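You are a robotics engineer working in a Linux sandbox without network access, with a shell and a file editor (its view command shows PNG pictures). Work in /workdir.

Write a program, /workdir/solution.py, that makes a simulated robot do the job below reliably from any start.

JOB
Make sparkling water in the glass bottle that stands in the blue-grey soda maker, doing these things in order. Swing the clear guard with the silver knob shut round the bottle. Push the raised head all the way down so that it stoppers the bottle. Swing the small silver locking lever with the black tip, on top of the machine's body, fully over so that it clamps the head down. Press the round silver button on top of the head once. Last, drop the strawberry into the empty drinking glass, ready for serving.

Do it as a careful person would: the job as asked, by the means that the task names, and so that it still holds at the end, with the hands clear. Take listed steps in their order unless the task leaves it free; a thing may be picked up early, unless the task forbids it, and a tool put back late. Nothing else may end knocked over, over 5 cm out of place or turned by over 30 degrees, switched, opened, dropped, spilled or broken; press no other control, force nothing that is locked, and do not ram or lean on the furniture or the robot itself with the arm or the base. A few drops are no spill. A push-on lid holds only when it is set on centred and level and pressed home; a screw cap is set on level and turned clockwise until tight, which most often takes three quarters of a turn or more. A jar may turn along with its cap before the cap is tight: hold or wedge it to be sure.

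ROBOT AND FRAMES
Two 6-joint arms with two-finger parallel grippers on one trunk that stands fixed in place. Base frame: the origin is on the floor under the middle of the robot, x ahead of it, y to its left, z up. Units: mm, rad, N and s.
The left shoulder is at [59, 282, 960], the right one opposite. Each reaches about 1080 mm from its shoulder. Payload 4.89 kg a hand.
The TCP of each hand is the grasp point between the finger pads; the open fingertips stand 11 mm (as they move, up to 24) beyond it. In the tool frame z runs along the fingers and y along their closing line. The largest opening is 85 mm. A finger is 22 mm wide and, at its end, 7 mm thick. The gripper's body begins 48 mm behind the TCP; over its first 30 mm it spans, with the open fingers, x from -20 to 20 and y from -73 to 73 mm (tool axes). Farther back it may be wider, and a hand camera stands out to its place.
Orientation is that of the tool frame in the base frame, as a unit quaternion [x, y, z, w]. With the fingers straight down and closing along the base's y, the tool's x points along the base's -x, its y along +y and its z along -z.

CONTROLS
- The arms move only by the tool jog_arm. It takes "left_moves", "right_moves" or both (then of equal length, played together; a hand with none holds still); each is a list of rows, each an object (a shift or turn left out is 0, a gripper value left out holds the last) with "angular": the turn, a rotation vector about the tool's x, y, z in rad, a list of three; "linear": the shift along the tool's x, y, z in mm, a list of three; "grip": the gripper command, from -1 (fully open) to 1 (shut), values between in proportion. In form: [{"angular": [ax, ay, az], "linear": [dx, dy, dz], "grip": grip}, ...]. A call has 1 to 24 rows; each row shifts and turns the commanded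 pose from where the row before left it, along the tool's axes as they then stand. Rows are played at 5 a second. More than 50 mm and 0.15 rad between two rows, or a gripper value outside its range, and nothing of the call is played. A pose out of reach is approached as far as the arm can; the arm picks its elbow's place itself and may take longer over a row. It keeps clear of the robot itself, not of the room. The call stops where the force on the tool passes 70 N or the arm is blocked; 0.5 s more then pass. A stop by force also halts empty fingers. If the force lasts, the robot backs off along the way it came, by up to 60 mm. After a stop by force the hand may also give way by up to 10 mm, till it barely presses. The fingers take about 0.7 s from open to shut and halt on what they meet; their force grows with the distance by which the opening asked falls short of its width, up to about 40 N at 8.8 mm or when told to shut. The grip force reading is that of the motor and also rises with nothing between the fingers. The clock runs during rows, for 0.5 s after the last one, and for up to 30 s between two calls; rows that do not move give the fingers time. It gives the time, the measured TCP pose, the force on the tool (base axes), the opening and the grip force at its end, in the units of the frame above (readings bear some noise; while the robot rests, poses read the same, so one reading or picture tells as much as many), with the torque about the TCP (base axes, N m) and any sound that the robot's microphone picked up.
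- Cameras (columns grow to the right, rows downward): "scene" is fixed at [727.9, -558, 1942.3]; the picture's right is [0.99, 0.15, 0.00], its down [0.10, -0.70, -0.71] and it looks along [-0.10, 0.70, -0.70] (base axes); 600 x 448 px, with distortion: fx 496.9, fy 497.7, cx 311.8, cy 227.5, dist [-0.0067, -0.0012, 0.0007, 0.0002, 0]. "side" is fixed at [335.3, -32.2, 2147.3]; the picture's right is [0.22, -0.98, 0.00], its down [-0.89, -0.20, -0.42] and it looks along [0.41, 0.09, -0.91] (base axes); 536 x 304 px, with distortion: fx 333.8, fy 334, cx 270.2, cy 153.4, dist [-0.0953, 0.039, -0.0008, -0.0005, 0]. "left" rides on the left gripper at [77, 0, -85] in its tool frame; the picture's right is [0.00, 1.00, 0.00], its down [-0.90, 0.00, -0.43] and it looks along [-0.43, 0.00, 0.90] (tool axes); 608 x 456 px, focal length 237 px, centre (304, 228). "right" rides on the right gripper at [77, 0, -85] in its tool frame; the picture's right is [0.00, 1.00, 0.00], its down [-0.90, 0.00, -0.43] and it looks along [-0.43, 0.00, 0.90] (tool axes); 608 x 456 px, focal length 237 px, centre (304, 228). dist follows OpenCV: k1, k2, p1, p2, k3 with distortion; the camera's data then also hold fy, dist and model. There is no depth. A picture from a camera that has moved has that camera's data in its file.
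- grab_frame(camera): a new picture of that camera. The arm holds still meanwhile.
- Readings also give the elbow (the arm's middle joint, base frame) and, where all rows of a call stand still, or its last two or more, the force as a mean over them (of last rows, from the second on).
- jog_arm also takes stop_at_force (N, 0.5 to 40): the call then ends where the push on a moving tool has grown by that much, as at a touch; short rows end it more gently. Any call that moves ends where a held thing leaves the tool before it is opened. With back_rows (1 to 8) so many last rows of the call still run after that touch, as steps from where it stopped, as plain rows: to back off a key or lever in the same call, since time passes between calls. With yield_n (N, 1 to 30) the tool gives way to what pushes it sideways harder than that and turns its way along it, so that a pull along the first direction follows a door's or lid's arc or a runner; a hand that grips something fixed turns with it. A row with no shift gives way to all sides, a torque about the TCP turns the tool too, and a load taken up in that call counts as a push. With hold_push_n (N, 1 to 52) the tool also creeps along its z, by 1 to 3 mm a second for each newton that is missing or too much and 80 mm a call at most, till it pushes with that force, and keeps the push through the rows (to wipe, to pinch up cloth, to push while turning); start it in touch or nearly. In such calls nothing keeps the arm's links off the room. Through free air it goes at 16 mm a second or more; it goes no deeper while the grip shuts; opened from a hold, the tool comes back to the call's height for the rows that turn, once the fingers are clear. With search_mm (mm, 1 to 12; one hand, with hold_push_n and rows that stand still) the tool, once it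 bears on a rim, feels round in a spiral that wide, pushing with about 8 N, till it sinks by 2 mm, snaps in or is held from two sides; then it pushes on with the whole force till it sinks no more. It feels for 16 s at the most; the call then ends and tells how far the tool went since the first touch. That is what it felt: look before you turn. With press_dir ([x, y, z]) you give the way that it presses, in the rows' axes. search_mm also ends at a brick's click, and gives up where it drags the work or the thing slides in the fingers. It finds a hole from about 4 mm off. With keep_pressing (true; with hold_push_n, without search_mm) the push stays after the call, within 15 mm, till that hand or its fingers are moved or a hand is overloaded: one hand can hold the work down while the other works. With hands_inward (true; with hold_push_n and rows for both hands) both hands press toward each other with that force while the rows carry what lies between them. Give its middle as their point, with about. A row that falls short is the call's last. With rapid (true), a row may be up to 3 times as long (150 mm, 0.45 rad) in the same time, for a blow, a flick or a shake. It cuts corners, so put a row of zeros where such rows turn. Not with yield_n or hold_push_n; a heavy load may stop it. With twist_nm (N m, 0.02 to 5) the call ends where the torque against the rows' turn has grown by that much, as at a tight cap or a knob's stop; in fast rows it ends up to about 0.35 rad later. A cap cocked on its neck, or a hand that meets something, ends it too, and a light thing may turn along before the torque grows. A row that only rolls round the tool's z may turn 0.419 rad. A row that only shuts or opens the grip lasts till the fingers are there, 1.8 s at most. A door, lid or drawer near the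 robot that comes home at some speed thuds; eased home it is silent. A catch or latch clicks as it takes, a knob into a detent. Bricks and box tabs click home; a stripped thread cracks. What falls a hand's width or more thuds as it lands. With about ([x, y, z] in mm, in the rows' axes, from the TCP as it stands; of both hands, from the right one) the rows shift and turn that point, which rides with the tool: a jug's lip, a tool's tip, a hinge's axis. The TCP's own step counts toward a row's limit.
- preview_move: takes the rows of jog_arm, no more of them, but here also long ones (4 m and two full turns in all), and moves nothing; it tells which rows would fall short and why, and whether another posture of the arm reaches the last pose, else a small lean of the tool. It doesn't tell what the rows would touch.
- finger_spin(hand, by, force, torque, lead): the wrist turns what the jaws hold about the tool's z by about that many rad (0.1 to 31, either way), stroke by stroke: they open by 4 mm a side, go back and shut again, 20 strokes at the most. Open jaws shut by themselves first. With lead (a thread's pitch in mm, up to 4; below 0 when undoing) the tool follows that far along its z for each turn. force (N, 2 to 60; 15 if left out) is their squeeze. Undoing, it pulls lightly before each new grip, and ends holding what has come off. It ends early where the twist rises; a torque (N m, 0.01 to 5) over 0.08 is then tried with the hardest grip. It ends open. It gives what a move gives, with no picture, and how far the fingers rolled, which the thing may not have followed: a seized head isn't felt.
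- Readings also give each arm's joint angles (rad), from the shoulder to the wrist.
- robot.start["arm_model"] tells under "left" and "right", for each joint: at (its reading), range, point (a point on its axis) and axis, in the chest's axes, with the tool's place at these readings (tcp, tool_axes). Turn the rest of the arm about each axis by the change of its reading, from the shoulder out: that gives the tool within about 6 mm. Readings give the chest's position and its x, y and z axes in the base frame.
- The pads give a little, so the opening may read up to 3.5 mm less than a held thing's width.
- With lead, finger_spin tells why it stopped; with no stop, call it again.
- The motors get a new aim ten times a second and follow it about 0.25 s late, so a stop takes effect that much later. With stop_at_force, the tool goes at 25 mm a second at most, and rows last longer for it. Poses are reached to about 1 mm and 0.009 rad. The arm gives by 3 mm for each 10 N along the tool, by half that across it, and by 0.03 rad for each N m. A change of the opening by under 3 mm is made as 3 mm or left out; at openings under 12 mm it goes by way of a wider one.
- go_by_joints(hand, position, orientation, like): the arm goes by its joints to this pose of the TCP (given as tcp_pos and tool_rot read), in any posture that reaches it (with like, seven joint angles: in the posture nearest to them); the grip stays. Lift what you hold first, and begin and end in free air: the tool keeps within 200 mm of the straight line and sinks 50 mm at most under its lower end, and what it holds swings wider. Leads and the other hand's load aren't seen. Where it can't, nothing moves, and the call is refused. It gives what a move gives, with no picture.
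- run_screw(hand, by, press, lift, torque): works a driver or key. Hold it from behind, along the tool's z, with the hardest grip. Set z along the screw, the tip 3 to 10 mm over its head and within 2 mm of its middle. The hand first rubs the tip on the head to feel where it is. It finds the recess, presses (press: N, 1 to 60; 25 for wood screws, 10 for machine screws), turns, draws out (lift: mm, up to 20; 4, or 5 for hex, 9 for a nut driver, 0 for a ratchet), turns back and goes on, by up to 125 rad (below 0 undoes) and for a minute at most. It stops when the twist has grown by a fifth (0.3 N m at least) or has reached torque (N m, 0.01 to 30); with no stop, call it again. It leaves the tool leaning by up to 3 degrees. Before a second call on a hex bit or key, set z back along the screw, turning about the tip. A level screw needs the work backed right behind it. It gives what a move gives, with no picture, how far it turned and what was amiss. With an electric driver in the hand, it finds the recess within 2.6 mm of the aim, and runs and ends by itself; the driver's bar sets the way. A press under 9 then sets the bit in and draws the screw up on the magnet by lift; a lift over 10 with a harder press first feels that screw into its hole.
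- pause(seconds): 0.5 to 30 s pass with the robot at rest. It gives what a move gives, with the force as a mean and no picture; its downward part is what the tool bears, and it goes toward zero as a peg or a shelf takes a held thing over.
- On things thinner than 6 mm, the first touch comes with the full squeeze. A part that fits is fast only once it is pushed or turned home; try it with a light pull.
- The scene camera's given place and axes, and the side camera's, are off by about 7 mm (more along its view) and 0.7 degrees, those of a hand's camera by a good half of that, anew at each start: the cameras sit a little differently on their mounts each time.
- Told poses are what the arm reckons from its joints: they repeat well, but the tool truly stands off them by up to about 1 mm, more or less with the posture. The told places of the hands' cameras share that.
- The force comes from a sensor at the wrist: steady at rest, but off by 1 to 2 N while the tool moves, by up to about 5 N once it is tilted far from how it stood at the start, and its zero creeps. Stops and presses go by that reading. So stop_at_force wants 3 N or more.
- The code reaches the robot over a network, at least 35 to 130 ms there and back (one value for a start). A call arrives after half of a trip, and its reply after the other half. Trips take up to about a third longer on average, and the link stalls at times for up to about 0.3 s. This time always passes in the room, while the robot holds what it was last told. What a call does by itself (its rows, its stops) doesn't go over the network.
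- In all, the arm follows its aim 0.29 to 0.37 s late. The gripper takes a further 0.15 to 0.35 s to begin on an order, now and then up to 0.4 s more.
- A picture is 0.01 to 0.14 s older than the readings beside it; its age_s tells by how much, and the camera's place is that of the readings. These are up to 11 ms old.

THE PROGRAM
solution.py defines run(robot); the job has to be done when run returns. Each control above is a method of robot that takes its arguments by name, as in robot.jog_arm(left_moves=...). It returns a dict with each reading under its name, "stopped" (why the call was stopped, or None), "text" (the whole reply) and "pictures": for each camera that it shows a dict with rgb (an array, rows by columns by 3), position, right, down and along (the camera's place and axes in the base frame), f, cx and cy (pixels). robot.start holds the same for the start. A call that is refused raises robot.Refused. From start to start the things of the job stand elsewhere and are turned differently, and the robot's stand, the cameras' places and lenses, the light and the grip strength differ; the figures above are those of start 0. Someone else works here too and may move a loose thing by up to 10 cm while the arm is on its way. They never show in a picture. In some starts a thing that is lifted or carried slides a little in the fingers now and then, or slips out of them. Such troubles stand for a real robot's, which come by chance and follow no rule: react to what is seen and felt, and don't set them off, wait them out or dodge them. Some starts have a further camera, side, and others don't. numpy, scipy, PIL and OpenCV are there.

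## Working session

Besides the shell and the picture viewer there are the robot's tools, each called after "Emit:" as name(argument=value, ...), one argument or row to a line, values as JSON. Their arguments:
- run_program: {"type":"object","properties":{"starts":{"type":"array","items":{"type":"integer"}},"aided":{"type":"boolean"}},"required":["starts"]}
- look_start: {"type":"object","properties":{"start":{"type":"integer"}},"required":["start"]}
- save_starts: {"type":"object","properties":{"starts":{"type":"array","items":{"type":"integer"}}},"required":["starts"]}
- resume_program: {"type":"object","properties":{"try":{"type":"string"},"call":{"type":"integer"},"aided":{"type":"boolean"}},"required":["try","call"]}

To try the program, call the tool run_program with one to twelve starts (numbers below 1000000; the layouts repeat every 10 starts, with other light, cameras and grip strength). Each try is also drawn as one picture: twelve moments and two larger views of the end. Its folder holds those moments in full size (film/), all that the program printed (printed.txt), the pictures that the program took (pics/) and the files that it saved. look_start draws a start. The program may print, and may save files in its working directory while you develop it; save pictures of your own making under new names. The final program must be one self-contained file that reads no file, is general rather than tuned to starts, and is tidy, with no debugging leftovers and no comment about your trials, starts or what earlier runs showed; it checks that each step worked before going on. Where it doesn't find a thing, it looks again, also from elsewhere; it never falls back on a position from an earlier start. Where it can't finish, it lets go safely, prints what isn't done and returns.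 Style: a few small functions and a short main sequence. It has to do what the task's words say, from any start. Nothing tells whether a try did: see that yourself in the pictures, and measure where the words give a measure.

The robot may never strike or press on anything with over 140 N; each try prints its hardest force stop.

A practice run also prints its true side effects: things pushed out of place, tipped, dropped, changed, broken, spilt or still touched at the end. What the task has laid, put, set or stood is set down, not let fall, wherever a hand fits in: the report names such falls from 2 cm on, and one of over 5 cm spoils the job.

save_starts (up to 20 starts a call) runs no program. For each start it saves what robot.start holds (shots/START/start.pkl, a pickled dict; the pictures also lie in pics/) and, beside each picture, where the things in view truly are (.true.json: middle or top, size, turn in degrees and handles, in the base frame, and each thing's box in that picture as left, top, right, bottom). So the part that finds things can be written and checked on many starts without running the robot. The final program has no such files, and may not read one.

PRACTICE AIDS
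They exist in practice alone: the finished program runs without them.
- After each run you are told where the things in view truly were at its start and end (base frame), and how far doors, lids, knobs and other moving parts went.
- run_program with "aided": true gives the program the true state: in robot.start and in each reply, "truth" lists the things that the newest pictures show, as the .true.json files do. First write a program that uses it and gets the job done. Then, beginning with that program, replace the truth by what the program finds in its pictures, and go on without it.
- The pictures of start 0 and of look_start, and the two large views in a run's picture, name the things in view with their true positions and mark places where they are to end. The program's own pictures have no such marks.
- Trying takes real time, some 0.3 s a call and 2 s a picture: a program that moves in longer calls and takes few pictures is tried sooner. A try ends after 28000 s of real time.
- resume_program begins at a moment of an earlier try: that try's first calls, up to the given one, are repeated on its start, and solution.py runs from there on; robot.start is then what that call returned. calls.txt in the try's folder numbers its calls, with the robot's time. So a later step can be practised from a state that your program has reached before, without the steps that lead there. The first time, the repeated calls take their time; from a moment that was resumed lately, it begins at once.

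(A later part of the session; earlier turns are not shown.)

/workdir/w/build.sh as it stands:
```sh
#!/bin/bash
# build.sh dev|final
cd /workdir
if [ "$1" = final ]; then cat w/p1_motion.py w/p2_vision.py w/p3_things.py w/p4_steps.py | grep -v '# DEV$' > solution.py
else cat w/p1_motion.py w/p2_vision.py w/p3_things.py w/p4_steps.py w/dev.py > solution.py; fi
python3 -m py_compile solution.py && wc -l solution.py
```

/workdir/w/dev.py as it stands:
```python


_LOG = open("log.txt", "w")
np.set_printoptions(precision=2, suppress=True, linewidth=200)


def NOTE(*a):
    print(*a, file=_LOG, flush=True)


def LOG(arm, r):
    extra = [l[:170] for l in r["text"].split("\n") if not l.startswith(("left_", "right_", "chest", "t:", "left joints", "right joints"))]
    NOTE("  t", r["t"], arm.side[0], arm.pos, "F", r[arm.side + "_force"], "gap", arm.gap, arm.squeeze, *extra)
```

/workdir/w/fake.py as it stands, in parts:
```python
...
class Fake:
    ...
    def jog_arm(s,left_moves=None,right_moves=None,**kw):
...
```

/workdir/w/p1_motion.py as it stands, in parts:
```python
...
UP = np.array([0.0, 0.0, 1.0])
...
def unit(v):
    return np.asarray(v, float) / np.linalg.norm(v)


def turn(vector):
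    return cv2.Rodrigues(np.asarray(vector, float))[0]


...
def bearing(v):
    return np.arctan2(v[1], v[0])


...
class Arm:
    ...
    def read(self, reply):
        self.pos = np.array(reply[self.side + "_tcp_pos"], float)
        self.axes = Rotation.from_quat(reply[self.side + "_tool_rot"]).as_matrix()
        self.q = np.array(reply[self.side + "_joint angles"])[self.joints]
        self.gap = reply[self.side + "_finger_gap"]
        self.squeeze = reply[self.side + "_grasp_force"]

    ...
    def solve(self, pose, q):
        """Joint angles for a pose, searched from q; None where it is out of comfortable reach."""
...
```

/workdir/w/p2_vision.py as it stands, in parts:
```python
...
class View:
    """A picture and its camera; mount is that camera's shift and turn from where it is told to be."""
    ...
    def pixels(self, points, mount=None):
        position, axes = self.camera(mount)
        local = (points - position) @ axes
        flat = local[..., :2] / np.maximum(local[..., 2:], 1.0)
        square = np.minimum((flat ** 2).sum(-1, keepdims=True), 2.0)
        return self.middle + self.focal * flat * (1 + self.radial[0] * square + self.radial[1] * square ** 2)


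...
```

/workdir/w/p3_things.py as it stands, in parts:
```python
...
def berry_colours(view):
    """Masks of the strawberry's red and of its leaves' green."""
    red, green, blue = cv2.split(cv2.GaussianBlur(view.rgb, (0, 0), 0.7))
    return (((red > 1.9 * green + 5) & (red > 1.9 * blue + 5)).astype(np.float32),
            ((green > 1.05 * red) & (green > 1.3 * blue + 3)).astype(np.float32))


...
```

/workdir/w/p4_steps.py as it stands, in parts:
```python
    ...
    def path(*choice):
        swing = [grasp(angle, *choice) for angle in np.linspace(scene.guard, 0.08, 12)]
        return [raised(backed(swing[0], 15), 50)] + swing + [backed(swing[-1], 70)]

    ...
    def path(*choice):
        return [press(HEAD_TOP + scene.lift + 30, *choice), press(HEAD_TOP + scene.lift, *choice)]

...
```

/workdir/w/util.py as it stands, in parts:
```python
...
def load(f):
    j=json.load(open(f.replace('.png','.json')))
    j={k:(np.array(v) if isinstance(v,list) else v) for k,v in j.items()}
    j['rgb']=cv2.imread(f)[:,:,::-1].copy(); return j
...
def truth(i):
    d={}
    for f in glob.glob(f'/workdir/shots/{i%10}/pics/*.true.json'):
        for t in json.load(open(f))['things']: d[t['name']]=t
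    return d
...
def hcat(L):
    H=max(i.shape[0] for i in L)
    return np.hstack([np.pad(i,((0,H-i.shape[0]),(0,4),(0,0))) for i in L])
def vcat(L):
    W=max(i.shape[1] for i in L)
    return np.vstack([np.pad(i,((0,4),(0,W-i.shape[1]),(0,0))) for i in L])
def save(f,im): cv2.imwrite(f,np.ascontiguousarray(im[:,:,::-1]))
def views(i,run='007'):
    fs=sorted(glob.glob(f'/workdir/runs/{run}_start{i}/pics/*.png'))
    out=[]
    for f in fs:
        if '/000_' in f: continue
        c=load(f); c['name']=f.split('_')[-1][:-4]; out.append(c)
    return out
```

```bash
cd /workdir && cat > w/pinch.py <<'E'
import sys,re,glob
for d in sys.argv[1:]:
    L=[l for l in open(d+'/log.txt') if l.startswith('  t ')]
    R=[]
    for l in L:
        m=re.match(r'  t ([\d.]+) (\w) \[(.*?)\] F (\[.*?\]) gap ([\d.]+) ([\d.]+)(.*)',l)
        R.append((float(m[1]),m[2],[float(x) for x in m[3].split()],float(m[5]),float(m[6]),'left the' in m[7]))
    i=0
    while i<len(R)-2:
        if R[i][2][2]<990 and 44<R[i][3]<46.5 and 39<R[i+1][3]<41.5:
            j=i;g=40;s=[]
            while j+1<len(R) and abs(R[j+1][2][2]-R[i][2][2])<3 and R[j][3]<47:
                s.append(f"{g}:{R[j+1][3]}/{R[j+1][4]}{'!' if R[j+1][5] or R[j][5] else ''}({R[j+1][0]-R[j][0]:.1f})");g-=1;j+=2
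            print(d[-7:],R[i][1],' '.join(s[-5:]),'| lift',R[j][3],R[j][4],'LOST' if R[j][5] else '')
            i=j
        i+=1
E
python3 w/pinch.py runs/015_start4*
```

```text
start41 r 36:36.5/0.1(1.3) 35:35.2/0.1(1.1) 34:34.4/0.0(1.4) 33:33.6/0.2(1.3) 32:32.8/2.2(1.3) | lift 32.8 1.8 
start42 r 36:36.0/0.0(1.0) 35:34.9/0.0(1.2) 34:34.0/0.2(1.3) 33:33.2/1.1(1.3) 32:31.6/7.7(1.3) | lift 37.6 1.5 LOST
start42 r 34:34.0/0.0(1.3) 33:32.8/0.0(1.3) 32:32.5/0.8(1.1) 31:32.0/1.2(1.3) 30:31.3/3.5(1.2) | lift 31.3 3.6 
start43 r 36:36.4/0.1(1.3) 35:35.4/0.1(1.3) 34:34.3/0.1(1.1) 33:33.7/0.2(1.3) 32:32.6/2.0(1.1) | lift 32.6 1.8 
start43 r 40:40.5/0.1(1.2) 39:39.4/0.1(1.3) 38:40.8/0.7!(2.0) 37:38.1/1.0(1.3) 36:37.7/2.7(1.4) | lift 37.7 2.8 
start45 l 39:39.3/0.1(1.4) 38:38.4/0.1(1.3) 37:37.2/0.0(1.4) 36:36.8/0.4(1.3) 35:35.9/2.0(1.3) | lift 34.9 0.1 LOST
start45 l 37:36.8/0.2(1.2) 36:35.7/0.1(1.3) 35:35.3/0.7(1.4) 34:34.9/1.4(1.3) 33:34.4/2.9(1.3) | lift 32.8 0.1 LOST
start45 l 38:37.6/0.0(1.1) 37:36.8/0.1(1.3) 36:35.9/0.3(1.3) 35:35.7/0.9(1.4) 34:34.0/13.8(1.1) | lift 35.3 0.1 LOST
start45 l 36:36.3/0.1(1.1) 35:35.7/0.0(1.3) 34:34.4/0.0(1.2) 33:33.6/0.2(1.3) 32:32.8/1.9(1.3) | lift 32.8 1.8 
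start46 r 36:36.3/0.0(1.4) 35:35.3/0.1(1.4) 34:34.4/0.2(1.4) 33:33.5/0.0(1.4) 32:30.7/15.2(1.1) | lift 34.4 0.0 LOST
start46 r 35:35.3/0.0(1.2) 34:34.4/0.0(1.1) 33:33.2/0.0(1.3) 32:32.9/0.6(1.3) 31:31.9/2.0(1.3) | lift 31.9 2.6 
start47 r 33:33.6/0.1(1.3) 32:34.0/1.1!(1.9) 31:32.0/1.4(1.3) 30:30.8/1.1!(2.0) 29:30.4/2.8(1.3) | lift 30.4 3.0 
```

```bash
cd /workdir && cat runs/014_start30/calls.txt | tail -42 | tr '\n' ';'; python3 - <<'E'
import sys; sys.path.insert(0,'w')
from util import *
fs=sorted(glob.glob('runs/014_start30/pics/*_right.png'))
print([f[-13:-10] for f in fs])
ims=[cv2.resize(load(f)['rgb'][235:300,240:370],None,fx=2,fy=2,interpolation=cv2.INTER_CUBIC) for f in fs[-21:]]
save('w/a.png',vcat([hcat(ims[k:k+5]) for k in range(0,20,5)]))
E
```

```text
101 182.8 s grab_frame;102 182.9 s grab_frame;103 184.0 s pause;104 185.6 s jog_arm;105 185.7 s grab_frame;106 185.8 s grab_frame;107 185.9 s grab_frame;108 186.1 s grab_frame;109 186.2 s grab_frame;110 186.3 s grab_frame;111 186.4 s grab_frame;112 186.6 s grab_frame;113 186.7 s grab_frame;114 186.8 s grab_frame;115 187.9 s pause;116 189.5 s jog_arm;117 189.7 s grab_frame;118 189.8 s grab_frame;119 189.9 s grab_frame;120 190.0 s grab_frame;121 190.2 s grab_frame;122 190.3 s grab_frame;123 190.4 s grab_frame;124 190.6 s grab_frame;125 190.7 s grab_frame;126 190.8 s grab_frame;127 191.9 s pause;128 193.5 s jog_arm;129 193.6 s grab_frame;130 193.8 s grab_frame;131 193.9 s grab_frame;132 194.0 s grab_frame;133 194.2 s grab_frame;134 194.3 s grab_frame;135 194.4 s grab_frame;136 194.6 s grab_frame;137 194.7 s grab_frame;138 194.8 s grab_frame;139 195.9 s pause;140 197.5 s jog_arm;141 197.6 s grab_frame;142 198.8 s pause;['117', '118', '119', '120', '121', '122', '123', '124', '125', '126', '129', '130', '131',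 '132', '133', '134', '135', '136', '137', '138', '142', '143', '144', '145', '146', '147', '148', '149', '150', '151', '154', '155', '156', '157', '158', '159', '160', '161', '162', '163', '166']
```

View /workdir/w/a.png

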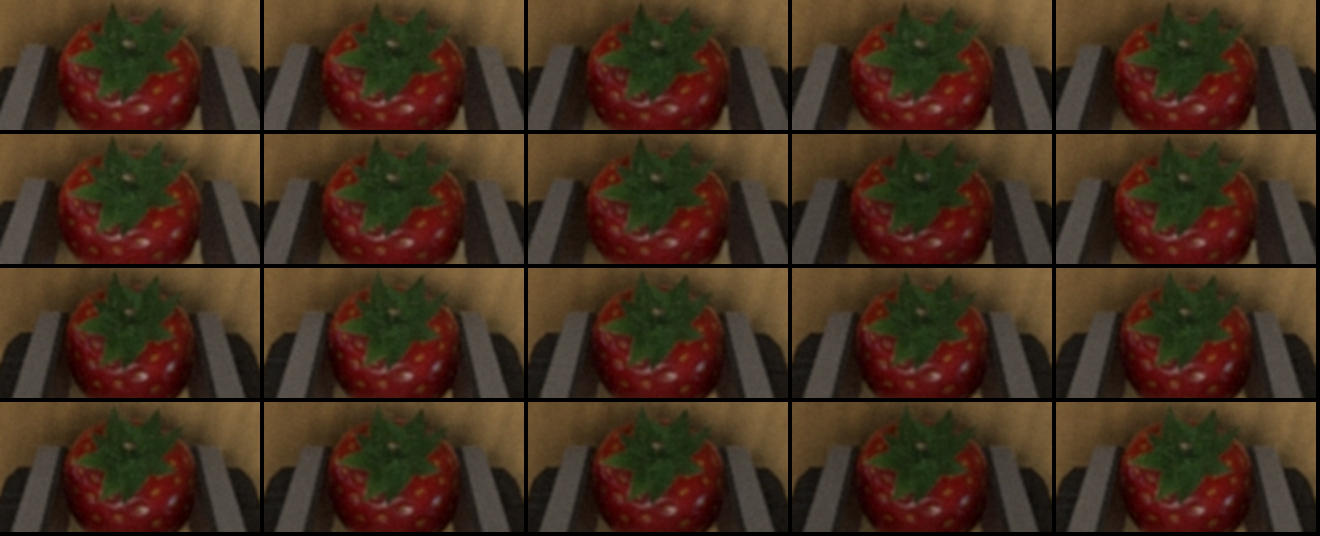

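```bash
cd /workdir && cat > solution.py <<'E'
import numpy as np
def run(robot):
    def g(x):
        r=robot.jog_arm(right_moves=[{"grip":1-x/42.5}])
        return f"{r['right_finger_gap']}/{r['right_grasp_force']}{'!' if r['stopped'] else ''}"
    def p():
        r=robot.pause(seconds=1.0)
        return f">{r['right_finger_gap']}/{r['right_grasp_force']}"
    g(40);g(36)
    for x,back in ((33,5),(32.6,5),(32.2,3.2),(32.2,5),(31.8,3.2),(31.8,5),(31.8,10)):
        out=[]
        for k in range(6):
            g(x+back);out.append(g(x)+p())
        print(x,back,*out)
    g(50)
E
```

```text
(no output)
```

Emit:
resume_program(
  try="009_start30",
  call=83,
)

```text
start 30: the program ran to its end; ended at 354 s after 129 calls; force stops 0; side effects: none; picture: runs/016_start30/film.png
truly, at the start (base frame, mm): soda maker guard middle [713.0, 155.0, 1073.0], turned to 90.0 degrees (shut 0.0, open 120.0); soda maker head middle [781.0, 11.0, 1349.0], slid to 153.7 (shut 0.0, open 155.0); soda maker head lock middle [786.0, -88.0, 1231.0], turned to 90.0 degrees (shut 0.0, open 90.0); soda maker button middle [771.0, 21.0, 1377.0], slid to -0.0 (shut 0.0, open 2.0); strawberry middle [559.0, 24.0, 967.0], turned 152.0 degrees; juice glass middle [696.0, -120.0, 997.0], turned 71.0 degrees; cork middle [735.0, -255.0, 972.0], turned 135.0 degrees; carafe middle [778.0, 14.0, 1056.0], turned -135.0 degrees; soda maker middle [803.0, -11.0, 1186.0], turned -135.0 degrees; paper towel roll middle [469.0, 218.0, 789.0], turned 142.0 degrees
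truly, at the end (base frame, mm): soda maker guard middle [728.0, 34.0, 1073.0], turned to 0.0 degrees (shut 0.0, open 120.0); soda maker head middle [781.0, 11.0, 1196.0], slid to 0.7 (shut 0.0, open 155.0); soda maker head lock middle [786.0, -53.0, 1231.0], turned to 0.0 degrees (shut 0.0, open 90.0); soda maker button middle [771.0, 21.0, 1224.0], slid to -0.0 (shut 0.0, open 2.0); strawberry middle [559.0, 23.0, 967.0], turned 152.0 degrees; juice glass middle [696.0, -120.0, 997.0], turned 71.0 degrees; carafe middle [778.0, 15.0, 1056.0], turned -135.0 degrees; paper towel roll middle [469.0, 218.0, 789.0], turned 142.0 degrees; soda maker middle [803.0, -10.0, 1186.0], turned -135.0 degrees; cork middle [735.0, -255.0, 972.0], turned 135.0 degrees
truly, parts that move: soda maker guard turns from 0 (shut) to 120 (open) degrees: 90 at the start, 0 to 90 on the way, 0 at the end; soda maker head slides from 0 (shut) to 155 (open) mm: 153.7 at the start, -0 to 153.7 on the way, 0.7 at the end; soda maker head lock turns from 0 (shut) to 90 (open) degrees: 90 at the start, -0 to 90 on the way, 0 at the end; soda maker button slides from 0 (shut) to 2 (open) mm: -0 at the start, -0 to 2.4 on the way, -0 at the end
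33 5 33.5/0.6>33.5/0.1 33.1/0.7>33.1/1.4 33.1/0.7>33.1/0.5 33.5/0.5>33.5/0.2 33.5/0.6>33.5/0.1 33.5/0.4>33.5/0.4
32.6 5 33.1/0.9>33.1/1.1 33.1/1.0>33.1/0.3 33.1/0.7>33.1/0.7 33.1/1.7>33.1/1.7 33.1/0.8>33.1/0.8 33.1/0.4>33.1/0.9
32.2 3.2 32.8/1.6>32.8/1.7 32.4/5.2>32.4/4.0 33.1/1.2>33.1/0.9 32.8/1.8>32.8/2.0 32.0/4.8>32.0/4.7 32.0/5.1>32.0/5.0
32.2 5 32.0/15.6!>32.8/0.7 32.8/0.2>32.8/0.4 32.8/0.6>32.8/0.5 32.8/0.5>32.8/0.1 32.4/1.0>32.4/1.3 32.4/1.2>32.4/0.7
31.8 3.2 32.4/1.9>32.4/1.8 32.4/1.2>32.4/1.3 32.8/0.7>32.8/1.2 32.4/1.7>32.4/1.4 32.4/0.7>32.4/1.3 32.8/1.0>32.8/0.3
31.8 5 32.4/1.7>32.4/2.3 32.4/0.5>32.4/0.8 32.8/1.1>32.8/0.9 32.4/1.3>32.4/1.7 32.4/0.7>32.4/1.1 32.8/0.5>32.8/0.9
31.8 10 32.4/1.2>32.4/1.8 32.4/1.0>32.4/1.5 32.8/0.8>32.8/0.7 32.4/2.1>32.4/1.8 32.4/1.4>32.4/1.1 32.8/0.7>32.8/0.9
```

```bash
cd /workdir && cat > solution.py <<'E'
import numpy as np
def run(robot):
    def g(x):
        r=robot.jog_arm(right_moves=[{"grip":1-x/42.5}])
        return f"{x}:{r['right_finger_gap']}/{r['right_grasp_force']}{'!' if r['stopped'] else ''}"
    def p():
        r=robot.pause(seconds=0.5)
        return f">{r['right_finger_gap']}/{r['right_grasp_force']}"
    g(40);g(36)
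    print(g(29),p(),p(),p(),p())
    for x in np.arange(32.5,29,-.5):
        g(x+5);s=g(x);print(s,end=' ')
        if float(s.split('/')[1].strip('!'))>.5:break
    g(50)
E
```

```text
(no output)
```

Emit:
resume_program(
  try="009_start30",
  call=83,
)

```text
start 30: the program ran to its end; ended at 179 s after 10 calls; force stops 0; side effects: none; picture: runs/017_start30/film.png
truly, at the start (base frame, mm): soda maker guard middle [713.0, 155.0, 1073.0], turned to 90.0 degrees (shut 0.0, open 120.0); soda maker head middle [781.0, 11.0, 1349.0], slid to 153.7 (shut 0.0, open 155.0); soda maker head lock middle [786.0, -88.0, 1231.0], turned to 90.0 degrees (shut 0.0, open 90.0); soda maker button middle [771.0, 21.0, 1377.0], slid to -0.0 (shut 0.0, open 2.0); strawberry middle [559.0, 24.0, 967.0], turned 152.0 degrees; juice glass middle [696.0, -120.0, 997.0], turned 71.0 degrees; cork middle [735.0, -255.0, 972.0], turned 135.0 degrees; carafe middle [778.0, 14.0, 1056.0], turned -135.0 degrees; soda maker middle [803.0, -11.0, 1186.0], turned -135.0 degrees; paper towel roll middle [469.0, 218.0, 789.0], turned 142.0 degrees
truly, at the end (base frame, mm): soda maker guard middle [728.0, 34.0, 1073.0], turned to 0.0 degrees (shut 0.0, open 120.0); soda maker head middle [781.0, 11.0, 1196.0], slid to 0.7 (shut 0.0, open 155.0); soda maker head lock middle [786.0, -53.0, 1231.0], turned to 0.0 degrees (shut 0.0, open 90.0); soda maker button middle [771.0, 21.0, 1224.0], slid to -0.0 (shut 0.0, open 2.0); strawberry middle [558.0, 23.0, 967.0], turned 152.0 degrees; juice glass middle [696.0, -120.0, 997.0], turned 71.0 degrees; carafe middle [778.0, 15.0, 1056.0], turned -135.0 degrees; paper towel roll middle [469.0, 218.0, 789.0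], turned 142.0 degrees; soda maker middle [803.0, -10.0, 1186.0], turned -135.0 degrees; cork middle [735.0, -255.0, 972.0], turned 135.0 degrees
truly, parts that move: soda maker guard turns from 0 (shut) to 120 (open) degrees: 90 at the start, 0 to 90 on the way, 0 at the end; soda maker head slides from 0 (shut) to 155 (open) mm: 153.7 at the start, 0.7 to 153.7 on the way, 0.7 at the end; soda maker head lock turns from 0 (shut) to 90 (open) degrees: 90 at the start, 0 to 90 on the way, 0 at the end; soda maker button slides from 0 (shut) to 2 (open) mm: -0 at the start, -0 to -0 on the way, -0 at the end
29:31.6/7.8 >31.6/8.2 >31.6/7.5 >31.6/7.4 >31.6/7.4
32.5:33.1/1.2
```

```bash
cd /workdir && python3 - <<'E'
import re,glob,collections
import numpy as np
C=collections.Counter();odd=[]
for d in sorted(glob.glob('runs/015_*')):
    R=[]
    for l in open(d+'/log.txt'):
        m=re.match(r'  t ([\d.]+) (\w) \[(.*?)\] F (\[.*?\]) gap ([\d.]+) ([\d.]+)(.*)',l)
        R.append((float(m[1]),m[2],np.array([float(x) for x in m[3].split()]),float(m[5]),float(m[6]),'left the' in m[7]) if m else None)
    for a,b in zip(R,R[1:]):
        if a and b and a[1]==b[1] and np.linalg.norm(a[2]-b[2])<1.5 and b[2][2]<990 and a[3]<47 and b[3]<47:
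            C[('close' if b[3]<a[3] else 'open','touch' if b[4]>0.35 else 'free',round(b[0]-a[0],1))]+=1
for k in sorted(C): print(k,C[k],end='; ')
T=[float(l.split()[1]) for l in open('runs/016_start30/calls.txt') if l[0].isdigit()][84:]
print();print(np.diff(T).round(1)[1:].reshape(-1,1)[:126].reshape(-1,3)[:,:2].T)
E
```

```text
('close', 'free', 1.0) 2; ('close', 'free', 1.1) 19; ('close', 'free', 1.2) 10; ('close', 'free', 1.3) 35; ('close', 'free', 1.4) 13; ('close', 'touch', 1.1) 4; ('close', 'touch', 1.2) 1; ('close', 'touch', 1.3) 14; ('close', 'touch', 1.4) 3; ('close', 'touch', 1.9) 1; ('close', 'touch', 2.0) 2; ('open', 'free', 1.0) 2; ('open', 'free', 1.1) 7; ('open', 'free', 1.2) 9; ('open', 'free', 1.3) 8; ('open', 'free', 1.4) 3; ('open', 'free', 1.5) 28; ('open', 'free', 1.6) 22; ('open', 'free', 1.7) 12; ('open', 'free', 1.8) 1; 
[[1.5 1.4 1.4 1.2 1.4 1.6 1.2 1.5 1.3 1.3 1.4 1.4 1.5 1.5 1.6 1.6 1.6 1.6
  1.8 1.7 1.1 1.1 1.1 1.1 1.6 1.6 1.6 1.6 1.6 1.5 1.3 1.4 1.4 1.3 1.1 1.3
  1.3 1.3 1.3 1.3 1.4 1.4]
 [1.7 1.6 1.6 1.6 1.6 1.6 1.6 1.6 1.6 1.7 1.6 1.6 1.7 1.6 1.6 1.6 1.7 1.6
  1.6 1.6 1.6 1.6 1.6 1.7 1.6 1.6 1.6 1.6 1.6 1.6 1.7 1.6 1.6 1.6 1.6 1.6
  1.7 1.6 1.7 1.7 1.6 1.6]]
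```

```bash
cd /workdir && cat > solution.py <<'E'
import numpy as np
def run(robot):
    def g(x):
        r=robot.jog_arm(right_moves=[{"grip":1-x/42.5}])
        return f"{r['right_finger_gap']}/{r['right_grasp_force']}{'!' if r['stopped'] else ''}"
    def p():
        r=robot.pause(seconds=1.0)
        return f">{r['right_finger_gap']}/{r['right_grasp_force']}"
    for x,back in ((28.5,48),(29,36),(29.5,48)):
        out=[]
        for k in range(10):
            g(back);out.append(g(x)+p())
        print(x,back,*out)
    g(50)
E
```

```text
(no output)
```

Emit:
resume_program(
  try="009_start30",
  call=83,
)

```text
start 30: the program ran to its end; ended at 303 s after 91 calls; force stops 0; side effects: none; picture: runs/018_start30/film.png
truly, at the start (base frame, mm): soda maker guard middle [713.0, 155.0, 1073.0], turned to 90.0 degrees (shut 0.0, open 120.0); soda maker head middle [781.0, 11.0, 1349.0], slid to 153.7 (shut 0.0, open 155.0); soda maker head lock middle [786.0, -88.0, 1231.0], turned to 90.0 degrees (shut 0.0, open 90.0); soda maker button middle [771.0, 21.0, 1377.0], slid to -0.0 (shut 0.0, open 2.0); strawberry middle [559.0, 24.0, 967.0], turned 152.0 degrees; juice glass middle [696.0, -120.0, 997.0], turned 71.0 degrees; cork middle [735.0, -255.0, 972.0], turned 135.0 degrees; carafe middle [778.0, 14.0, 1056.0], turned -135.0 degrees; soda maker middle [803.0, -11.0, 1186.0], turned -135.0 degrees; paper towel roll middle [469.0, 218.0, 789.0], turned 142.0 degrees
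truly, at the end (base frame, mm): soda maker guard middle [728.0, 34.0, 1073.0], turned to 0.0 degrees (shut 0.0, open 120.0); soda maker head middle [781.0, 11.0, 1196.0], slid to 0.7 (shut 0.0, open 155.0); soda maker head lock middle [786.0, -53.0, 1231.0], turned to 0.0 degrees (shut 0.0, open 90.0); soda maker button middle [771.0, 21.0, 1224.0], slid to -0.0 (shut 0.0, open 2.0); strawberry middle [559.0, 23.0, 967.0], turned 154.0 degrees; juice glass middle [696.0, -120.0, 997.0], turned 71.0 degrees; carafe middle [778.0, 15.0, 1056.0], turned -135.0 degrees; paper towel roll middle [469.0, 218.0, 789.0], turned 142.0 degrees; soda maker middle [803.0, -10.0, 1186.0], turned -135.0 degrees; cork middle [735.0, -255.0, 972.0], turned 135.0 degrees
truly, parts that move: soda maker guard turns from 0 (shut) to 120 (open) degrees: 90 at the start, 0 to 90 on the way, 0 at the end; soda maker head slides from 0 (shut) to 155 (open) mm: 153.7 at the start, 0.7 to 153.7 on the way, 0.7 at the end; soda maker head lock turns from 0 (shut) to 90 (open) degrees: 90 at the start, 0 to 90 on the way, 0 at the end; soda maker button slides from 0 (shut) to 2 (open) mm: -0 at the start, -0 to -0 on the way, -0 at the end
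28.5 48 31.6/9.8>31.6/9.8 31.6/7.7>31.6/7.6 31.6/10.0>31.6/9.9 31.6/7.9>31.6/8.0 31.6/9.6>31.6/9.5 31.6/8.2>31.6/8.0 31.6/10.1>31.6/10.0 31.6/7.7>31.6/7.6 31.6/9.4>31.6/9.1 31.6/8.3>31.6/7.4
29 36 31.6/7.1>31.6/7.5 31.6/7.2>31.6/7.6 31.6/7.4>31.6/7.4 31.6/7.4>31.6/7.2 31.6/7.5>31.6/7.1 31.6/7.5>31.6/7.5 31.6/7.2>31.6/7.2 31.6/7.1>31.6/7.6 31.6/6.9>31.6/7.6 31.6/7.4>31.6/6.9
29.5 48 32.0/5.6>32.0/4.9 32.0/6.0>32.0/6.6 31.6/7.2>31.6/7.9 32.0/5.6>32.0/5.2 32.0/6.2>32.0/5.9 31.6/8.4>31.6/8.5 32.0/5.8>32.0/5.4 32.0/6.8>32.0/5.9 32.0/6.7>32.0/7.3 31.6/8.5>31.6/8.0
```

```bash
cd /workdir
w/build.sh dev; cat > w/t12.py <<'E'
import sys; sys.path.insert(0,'w')
from util import *
ns={};exec(open('solution.py').read(),ns);globals().update({k:v for k,v in ns.items() if k[0]!='_'})
print([truth(i)['strawberry']['size'] for i in range(10)])
rows=[]
for i in range(10):
    T=truth(i)['strawberry'];B=np.array(T['centre']);yaw=np.radians(T['yaw']);R=turn(UP*yaw)
    for c in views(i):
        if c['name'] not in('left','right'):continue
        v=View(c,np.zeros(6));red,green=berry_colours(v);u=v.pixels(B)
        yy,xx=np.indices(red.shape);d=np.linalg.norm(B-v.position);near=np.hypot(xx-u[0],yy-u[1])<40*237/d*1.3
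        if (red*near).sum()<30:continue
        w=(red+green)*near;m=np.array([(xx*w).sum(),(yy*w).sum()])/w.sum()
        g=green*near
        if g.sum()<3: print(i,'no green, view dir',(unit(v.position-B)@R).round(2));continue
        gm=np.array([(xx*g).sum(),(yy*g).sum()])/g.sum()
        J=np.array([v.pixels(B+R[:,k])-u for k in range(3)]).T
        rows.append((J,gm-m,i,unit(v.position-B)@R,g.sum()/w.sum()))
A=np.vstack([r[0]/np.linalg.norm(r[0]) for r in rows]);b=np.concatenate([r[1]/np.linalg.norm(r[0]) for r in rows])
x=np.linalg.lstsq(A,b,rcond=None)[0];print('leaves offset',x,len(rows))
for h in (0,x[2]):
    e=[np.degrees(bearing(np.linalg.solve(r[0][:,:2],r[1]-h*r[0][:,2]))) for r in rows]
    print(h,np.round(e).astype(int),np.std(e))
E
python3 w/t12.py
```

```text
881 solution.py
[[39.0, 34.0, 29.0], [39.0, 34.0, 29.0], [39.0, 34.0, 29.0], [39.0, 34.0, 29.0], [39.0, 34.0, 29.0], [39.0, 34.0, 29.0], [39.0, 34.0, 29.0], [39.0, 34.0, 29.0], [39.0, 34.0, 29.0], [39.0, 34.0, 29.0]]
0 no green, view dir [0.   0.68 0.74]
0 no green, view dir [-0.35  0.46  0.82]
1 no green, view dir [-0.69  0.09  0.72]
1 no green, view dir [-0.32  0.08  0.95]
1 no green, view dir [-0.55 -0.28  0.79]
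2 no green, view dir [ 0.05 -0.61  0.79]
2 no green, view dir [-0.26 -0.52  0.82]
2 no green, view dir [-0.15  0.55  0.82]
3 no green, view dir [-0.66 -0.2   0.72]
3 no green, view dir [ 0.41 -0.52  0.75]
3 no green, view dir [-0.33 -0.35  0.88]
3 no green, view dir [-0.59  0.04  0.81]
3 no green, view dir [ 0.02 -0.44  0.9 ]
4 no green, view dir [-0.5   0.52  0.69]
4 no green, view dir [-0.19  0.28  0.94]
4 no green, view dir [-0.59  0.07  0.8 ]
5 no green, view dir [0.07 0.71 0.7 ]
5 no green, view dir [0.19 0.45 0.87]
5 no green, view dir [-0.21  0.61  0.76]
6 no green, view dir [-0.01 -0.33  0.94]
6 no green, view dir [0.15 0.69 0.71]
7 no green, view dir [-0.26 -0.43  0.87]
7 no green, view dir [-0.62 -0.29  0.72]
8 no green, view dir [-0.46  0.46  0.76]
8 no green, view dir [ 0.05 -0.01  1.  ]
8 no green, view dir [-0.25  0.19  0.95]
9 no green, view dir [-0.59 -0.25  0.77]
9 no green, view dir [-0.12 -0.3   0.95]
9 no green, view dir [-0.46  0.09  0.89]
leaves offset [17.13  0.17  8.1 ] 28
0 [ 16  -1  14 -16 -13  -9  -2 -22   9  -9  15 -14  -6   1  13  -3  11  12 -30   0 -14  10  12  -3  10  26  18  11] 13.407629812680376
8.09621753242956 [ 1  0 -2 -7  0 -4 -2 -2  2 -4  4 -1  1 -4  1  3 -1 -1  2  1  2  2  3  2  1  4  6  4] 2.9166095287594884
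```

```bash
cd /workdir && cat w/build.sh && cat w/p1_motion.py
```

```text
#!/bin/bash
# build.sh dev|final
cd /workdir
if [ "$1" = final ]; then cat w/p1_motion.py w/p2_vision.py w/p3_things.py w/p4_steps.py | grep -v '# DEV$' > solution.py
else cat w/p1_motion.py w/p2_vision.py w/p3_things.py w/p4_steps.py w/dev.py > solution.py; fi
python3 -m py_compile solution.py && wc -l solution.py
"""Make sparkling water with the soda maker, then drop the strawberry into the glass.

Lengths are in mm. Machine coordinates are (front, side, height), from the point of the
worktop under the button; the locking lever is on the positive side. A pose of the tool is
(position, axes), a pose of the machine (x, y, z, yaw).
"""
from itertools import product

import cv2
import numpy as np
from scipy import ndimage, optimize
from scipy.spatial.transform import Rotation

UP = np.array([0.0, 0.0, 1.0])

# The hand, in tool axes: its camera, and a corner of the shut fingertips.
CAMERA_AT = np.array([77.0, 0.0, -85.0])
TIP = np.array([11.0, 7.0, 24.0])

# The things, as they are built.
HEAD_TOP, HEAD_TRAVEL, BUTTON_TOP = 269.5, 154.0, 272.5
HINGE, KNOB_HEIGHT, KNOB_WIDTH = (50.0, -64.0), 120.0, 22.0
LEVER_PIVOT, PADDLE_RADIUS, PADDLE_HEIGHT = (-87.7, 42.4), 42.0, 289.0
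GLASS_RADIUS, GLASS_HEIGHT = 32.0, 90.0
BERRY_RADIUS, BERRY_HEIGHT = 20.0, 29.0


class Failed(Exception):
    """A step of the job cannot be completed."""


# ---------------------------------------------------------------- geometry

def unit(v):
    return np.asarray(v, float) / np.linalg.norm(v)


def turn(vector):
    return cv2.Rodrigues(np.asarray(vector, float))[0]


def heading(angle):
    return np.array([np.cos(angle), np.sin(angle), 0.0])


def bearing(v):
    return np.arctan2(v[1], v[0])


def placed(points, pose):
    """Machine coordinates to the base frame."""
    return pose[:3] + np.asarray(points, float) @ turn(UP * pose[3]).T


def tool_axes(azimuth, tilt, roll=0.0):
    """Fingers down, the wrist leaning by tilt toward azimuth; at roll 0 the camera is on that side."""
    return turn(UP * azimuth) @ turn([0, np.pi + tilt, 0]) @ turn(UP * (np.pi + roll))


def view_pose(eye, target, roll):
    """Tool pose whose camera, at eye, shows target clear of the fingers."""
    back = np.asarray(eye, float) - target
    axes = tool_axes(bearing(back), np.arccos(unit(back)[2]), roll) @ turn([0, 0.25, 0])
    return eye - axes @ CAMERA_AT, axes


def fingertip_pose(point, axes, toward):
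    """Tool pose that puts the edge of the shut fingertips that leads in a direction at point."""
    side = np.sign(np.round(toward @ axes, 1))
    return point - axes @ (TIP * [side[0], side[1], 1]), axes


def backed(pose, distance):
    """The pose drawn back along the fingers."""
    return pose[0] - distance * pose[1][:, 2], pose[1]


def raised(pose, distance):
    return pose[0] + distance * UP, pose[1]


def box(low, high, pose):
    """An upright box as (centre, half sizes, axes), from two corners in the frame of a pose."""
    return placed(np.add(low, high) / 2, pose), np.subtract(high, low) / 2, turn(UP * pose[3])


def distance_to(boxes, points):
    """Distance of each point from the nearest of the boxes."""
    return np.min([np.linalg.norm(np.maximum(np.abs((points - centre) @ axes) - half, 0), axis=-1)
                   for centre, half, axes in boxes], axis=0)


# ---------------------------------------------------------------- arms

def hand_balls(gap):
    """Balls (x, y, z, radius) in tool axes that cover the hand; the first two are the finger pads."""
    fingers = [(0, sign * y, z, radius) for y, z, radius in
               ((gap / 2 + 1, 13, 11), (gap / 2 + 6, -14, 15), (gap / 2 + 14, -36, 19), (gap / 4 + 32, -65, 22))
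               for sign in (1, -1)]
    body = [(0, 0, -z, 43) for z in (115, 150, 190, 230, 265)]
    return np.array(fingers + body + [(0, 0, -75, 30), (82, 0, -96, 27), (-42, 0, -98, 26)], float)


class Arm:
    """One arm: its kinematics, its latest readings and its moves."""

    def __init__(self, robot, side):
        self.robot, self.side, self.outward = robot, side, 1 if side == "left" else -1
        model, chest = robot.start["arm_model"][side], np.array(robot.start["chest position"])
        self.joints = [i for i, axis in enumerate(model["axis"]) if np.any(axis)]
        self.zero = np.array(model["at"])[self.joints]
        self.low, self.high = np.array(model["range"])[self.joints].T + [[0.15], [-0.15]]
        self.low[[2, 4]], self.high[4] = 0.3, np.pi - 0.3  # away from a stretched elbow or wrist
        self.points = np.array(model["point"])[self.joints] + chest
        self.spins = np.array([unit(model["axis"][i]) for i in self.joints])
        self.rest = model["tcp"] + chest, Rotation.from_matrix(np.transpose(model["tool_axes"])).as_matrix()
        self.clicked = False
        self.read(robot.start)

    def read(self, reply):
        self.pos = np.array(reply[self.side + "_tcp_pos"], float)
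        self.axes = Rotation.from_quat(reply[self.side + "_tool_rot"]).as_matrix()
        self.q = np.array(reply[self.side + "_joint angles"])[self.joints]
        self.gap = reply[self.side + "_finger_gap"]
        self.squeeze = reply[self.side + "_grasp_force"]

    def forward(self, q):
        """Tool position and axes, and a point on and the direction of each joint's axis."""
        rot, shift, points, spins = np.eye(3), np.zeros(3), [], []
        for spin, point, angle in zip(self.spins, self.points, q - self.zero):
            points.append(rot @ point + shift)
            spins.append(rot @ spin)
            rot = rot @ turn(spin * angle)
            shift = points[-1] - rot @ point
        return rot @ self.rest[0] + shift, rot @ self.rest[1], np.array(points), np.array(spins)

    def solve(self, pose, q):
        """Joint angles for a pose, searched from q; None where it is out of comfortable reach."""
        for _ in range(30):
            pos, axes, points, spins = self.forward(q)
            error = np.r_[(pose[0] - pos) / 300, cv2.Rodrigues(pose[1] @ axes.T)[0].ravel()]
            if np.abs(error).max() < 2e-3:
                return q if self.low[5] < q[5] < self.high[5] else None
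            jacobian = np.vstack([np.cross(spins, pos - points).T / 300, spins.T])
            step = jacobian.T @ np.linalg.solve(jacobian @ jacobian.T + 2e-3 * np.eye(6), error)
            q = q + step * min(1.0, 0.5 / np.abs(step).max())
            q = np.r_[np.clip(q, self.low, self.high)[:5], (q[5] + np.pi) % (2 * np.pi) - np.pi]
        return None

    def postures(self, poses):
        """Joint angles along the poses, or None where the arm can't follow them."""
        found = []
        for pose in poses:
            q = self.solve(pose, found[-1] if found else self.zero)
            if q is None or (found and np.abs(q - found[-1]).max() > 1.5):
                return None
            found.append(q)
        return found

    def balls(self, q, gap):
        """Centres and radii of balls that cover the hand, the wrist and the forearm."""
        pos, axes, points, _ = self.forward(q)
        hand, wrist = hand_balls(gap), pos - 242 * axes[:, 2]
        links = np.vstack([np.linspace(points[2], points[3], 7),
                           points[3] + np.outer([-0.2, 0.35, 0.7], points[4] - points[3]),
                           wrist + np.outer([0.4, 0.8, 1.25], points[4] - wrist)])
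        return np.vstack([pos + hand[:, :3] @ axes.T, links]), np.r_[hand[:, 3], np.full(len(links), 48.0)]

    def jog(self, rows, **options):
        """Play rows and note any click; tells whether they were stopped early."""
        self.clicked = False
        for first in range(0, len(rows), 24):
            reply = self.robot.jog_arm(**{self.side + "_moves": rows[first:first + 24]}, **options)
            self.read(reply)
            self.clicked |= "click" in reply["text"]
            LOG(self, reply)  # DEV
            if reply["stopped"]:
                return True
        return False

    def move(self, poses, step=40.0, force=None):
        """Go straight from pose to pose, step mm a row; tells whether something stopped the hand."""
        rows, pos, axes = [], self.pos, self.axes
        for to_pos, to_axes in poses:
            swing = Rotation.from_matrix(axes.T @ to_axes).as_rotvec()
            count = int(max(np.linalg.norm(to_pos - pos) / step, np.linalg.norm(swing) / 0.14)) + 1
            rows += [{"linear": ((to_pos - pos) @ axes @ turn(swing * k / count) / count).tolist(),
                      "angular": (swing / count).tolist()} for k in range(count)]
            pos, axes = to_pos, to_axes
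        return self.jog(rows, **({"stop_at_force": force} if force else {}))

    def open_to(self, gap):
        self.jog([{"grip": float(np.clip(1 - gap / 42.5, -1, 1))}])


class Scene:
    """The two arms, and what is known of the things on the worktop."""

    def __init__(self, robot):
        self.robot = robot
        self.arms = [Arm(robot, "left"), Arm(robot, "right")]
        self.mounts = {camera: np.zeros(6) for camera in robot.start["pictures"]}
        self.machine = self.guard = self.glass = self.berry = self.leaves = None
        self.lift, self.views, self.seen = HEAD_TRAVEL, [], set()

    def other(self, arm):
        return self.arms[arm is self.arms[0]]

    def point(self, front, side, height):
        return placed((front, side, height), self.machine)

    def guard_frame(self, angle):
        return np.r_[self.point(*HINGE, 0), self.machine[3] - angle]

    def knob(self, angle):
        """The middle of the guard's knob when the guard is open by angle."""
        return placed((23, 109, KNOB_HEIGHT), self.guard_frame(angle))

    def guard_boxes(self, angles):
        return [box(low, (2, 130, 224), self.guard_frame(angle))
                for angle in angles for low in ((-2, 0, 18), (-67, 126, 18))]

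    def obstacles(self, touching=False):
        """Boxes round the glass and the machine; for a hand that is touching them, less the guard and the lever."""
        head = UP * self.lift
        parts = [((-145, -65, 0), (-15, 65, 270)), ((-15, -65, 0), (55, 65, 18)), ((-15, -66, 0), (52, 66, 224)),
                 ((-70, -65, 200) + head, (50, 65, 270) + head), ((50, -45, 252) + head, (90, 45, 266) + head),
                 ((-134, -20, 270) + head, (-38, 20, 300) + head), ((-126, -13, 270), (-100, 13, 468))]
        boxes = [box(low, high, self.machine) for low, high in parts]
        if not touching:
            boxes.append(box((-95, 35, 270), (-33, 97, 298), self.machine))
            boxes += self.guard_boxes(np.linspace(0, 2.1, 8) if self.guard is None else [self.guard])
        if self.glass is not None:
            boxes += [box((-33, -14, 0), (33, 14, GLASS_HEIGHT), np.r_[self.glass, k * np.pi / 4]) for k in range(4)]
        return boxes

    def room(self, arm, postures, gap, floor, touching=False):
        """Free room round the arm in each posture, above a floor that high; touching, the pads need none."""
        balls = [arm.balls(q, gap) for q in postures]
        centres, radii = np.array([b[0] for b in balls]), balls[0][1]
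        other = self.other(arm)
        far_centres, far_radii = other.balls(other.q, other.gap)
        room = (np.linalg.norm(centres[:, :, None] - far_centres, axis=-1) - far_radii - 25).min(-1)
        if self.machine is not None:
            things = distance_to(self.obstacles(touching), centres)
            room = np.min([room, things, centres[..., 2] - self.machine[2] - floor], axis=0)
        return (room - radii)[:, 2 if touching else 0:].min(1)

    def choose(self, options, path, gap, touching=False, enough=12.0):
        """The first option (arm, ...) whose path has room enough, else the one with most room."""
        best, most = None, 2.0
        for option in options:
            postures = option[0].postures(path(*option[1:]))
            room = self.room(option[0], postures, gap, -40, touching).min() if postures else 0.0
            if room > most:
                best, most = option, room
            if room >= enough:
                break
        if best is None:
            raise Failed("no arm gets there with room to spare")
        NOTE("choose", best[0].side, np.array(best[1:]), "room", round(most))  # DEV
        return best

    def free_way(self, arm, goal):
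        """Postures that lead the arm to a goal posture, by the least detour that leaves room."""
        def room(postures):
            return self.room(arm, postures, arm.gap, 50)

        ends, halfway = room([arm.q, goal]), (arm.q + goal) / 2
        pos, axes = arm.forward(halfway)[:2]
        shifts = 60.0 * np.array(list(product(range(-5, 3), range(-5, 6), range(-1, 7))))
        for shift in sorted(shifts[shifts[:, 0] >= min(330 - pos[0], 0)], key=np.linalg.norm):
            via = arm.solve((pos + shift, axes), halfway)
            if via is None or room([via])[0] < min(ends.min() - 4, 25):
                continue
            way = np.vstack([np.linspace(a, b, int(np.abs(b - a).max() / 0.07) + 2)[1:]
                             for a, b in ((arm.q, via), (via, goal))])
            needed = np.min([end - 4 + 60 * np.abs(way - q).max(1) for end, q in zip(ends, (arm.q, goal))], axis=0)
            if np.all(room(way) >= np.minimum(needed, 25)):
                NOTE("way", arm.side, "shift", np.linalg.norm(shift), shift, "rows", len(way))  # DEV
                return way
        raise Failed("no free way for the arm")

    def travel(self, arm, pose):
        """Take the hand to a pose through free air."""
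        goal = arm.solve(pose, arm.zero)
        if goal is None:
            raise Failed("a pose is out of reach")
        if np.abs(goal - arm.q).max() > 0.025:
            arm.move([arm.forward(q)[:2] for q in self.free_way(arm, goal)[:-1]] + [pose], 48)

    def park(self, arm, aim=(660.0, 0.0, 1100.0)):
        """Draw the arm back to where its camera overlooks the worktop."""
        self.travel(arm, view_pose(np.array([360.0, arm.outward * 350, 1430]), np.array(aim), -arm.outward * 1.2))

    def picture(self, camera):
        return View(self.robot.grab_frame(camera=camera)["pictures"][camera], self.mounts[camera])
```

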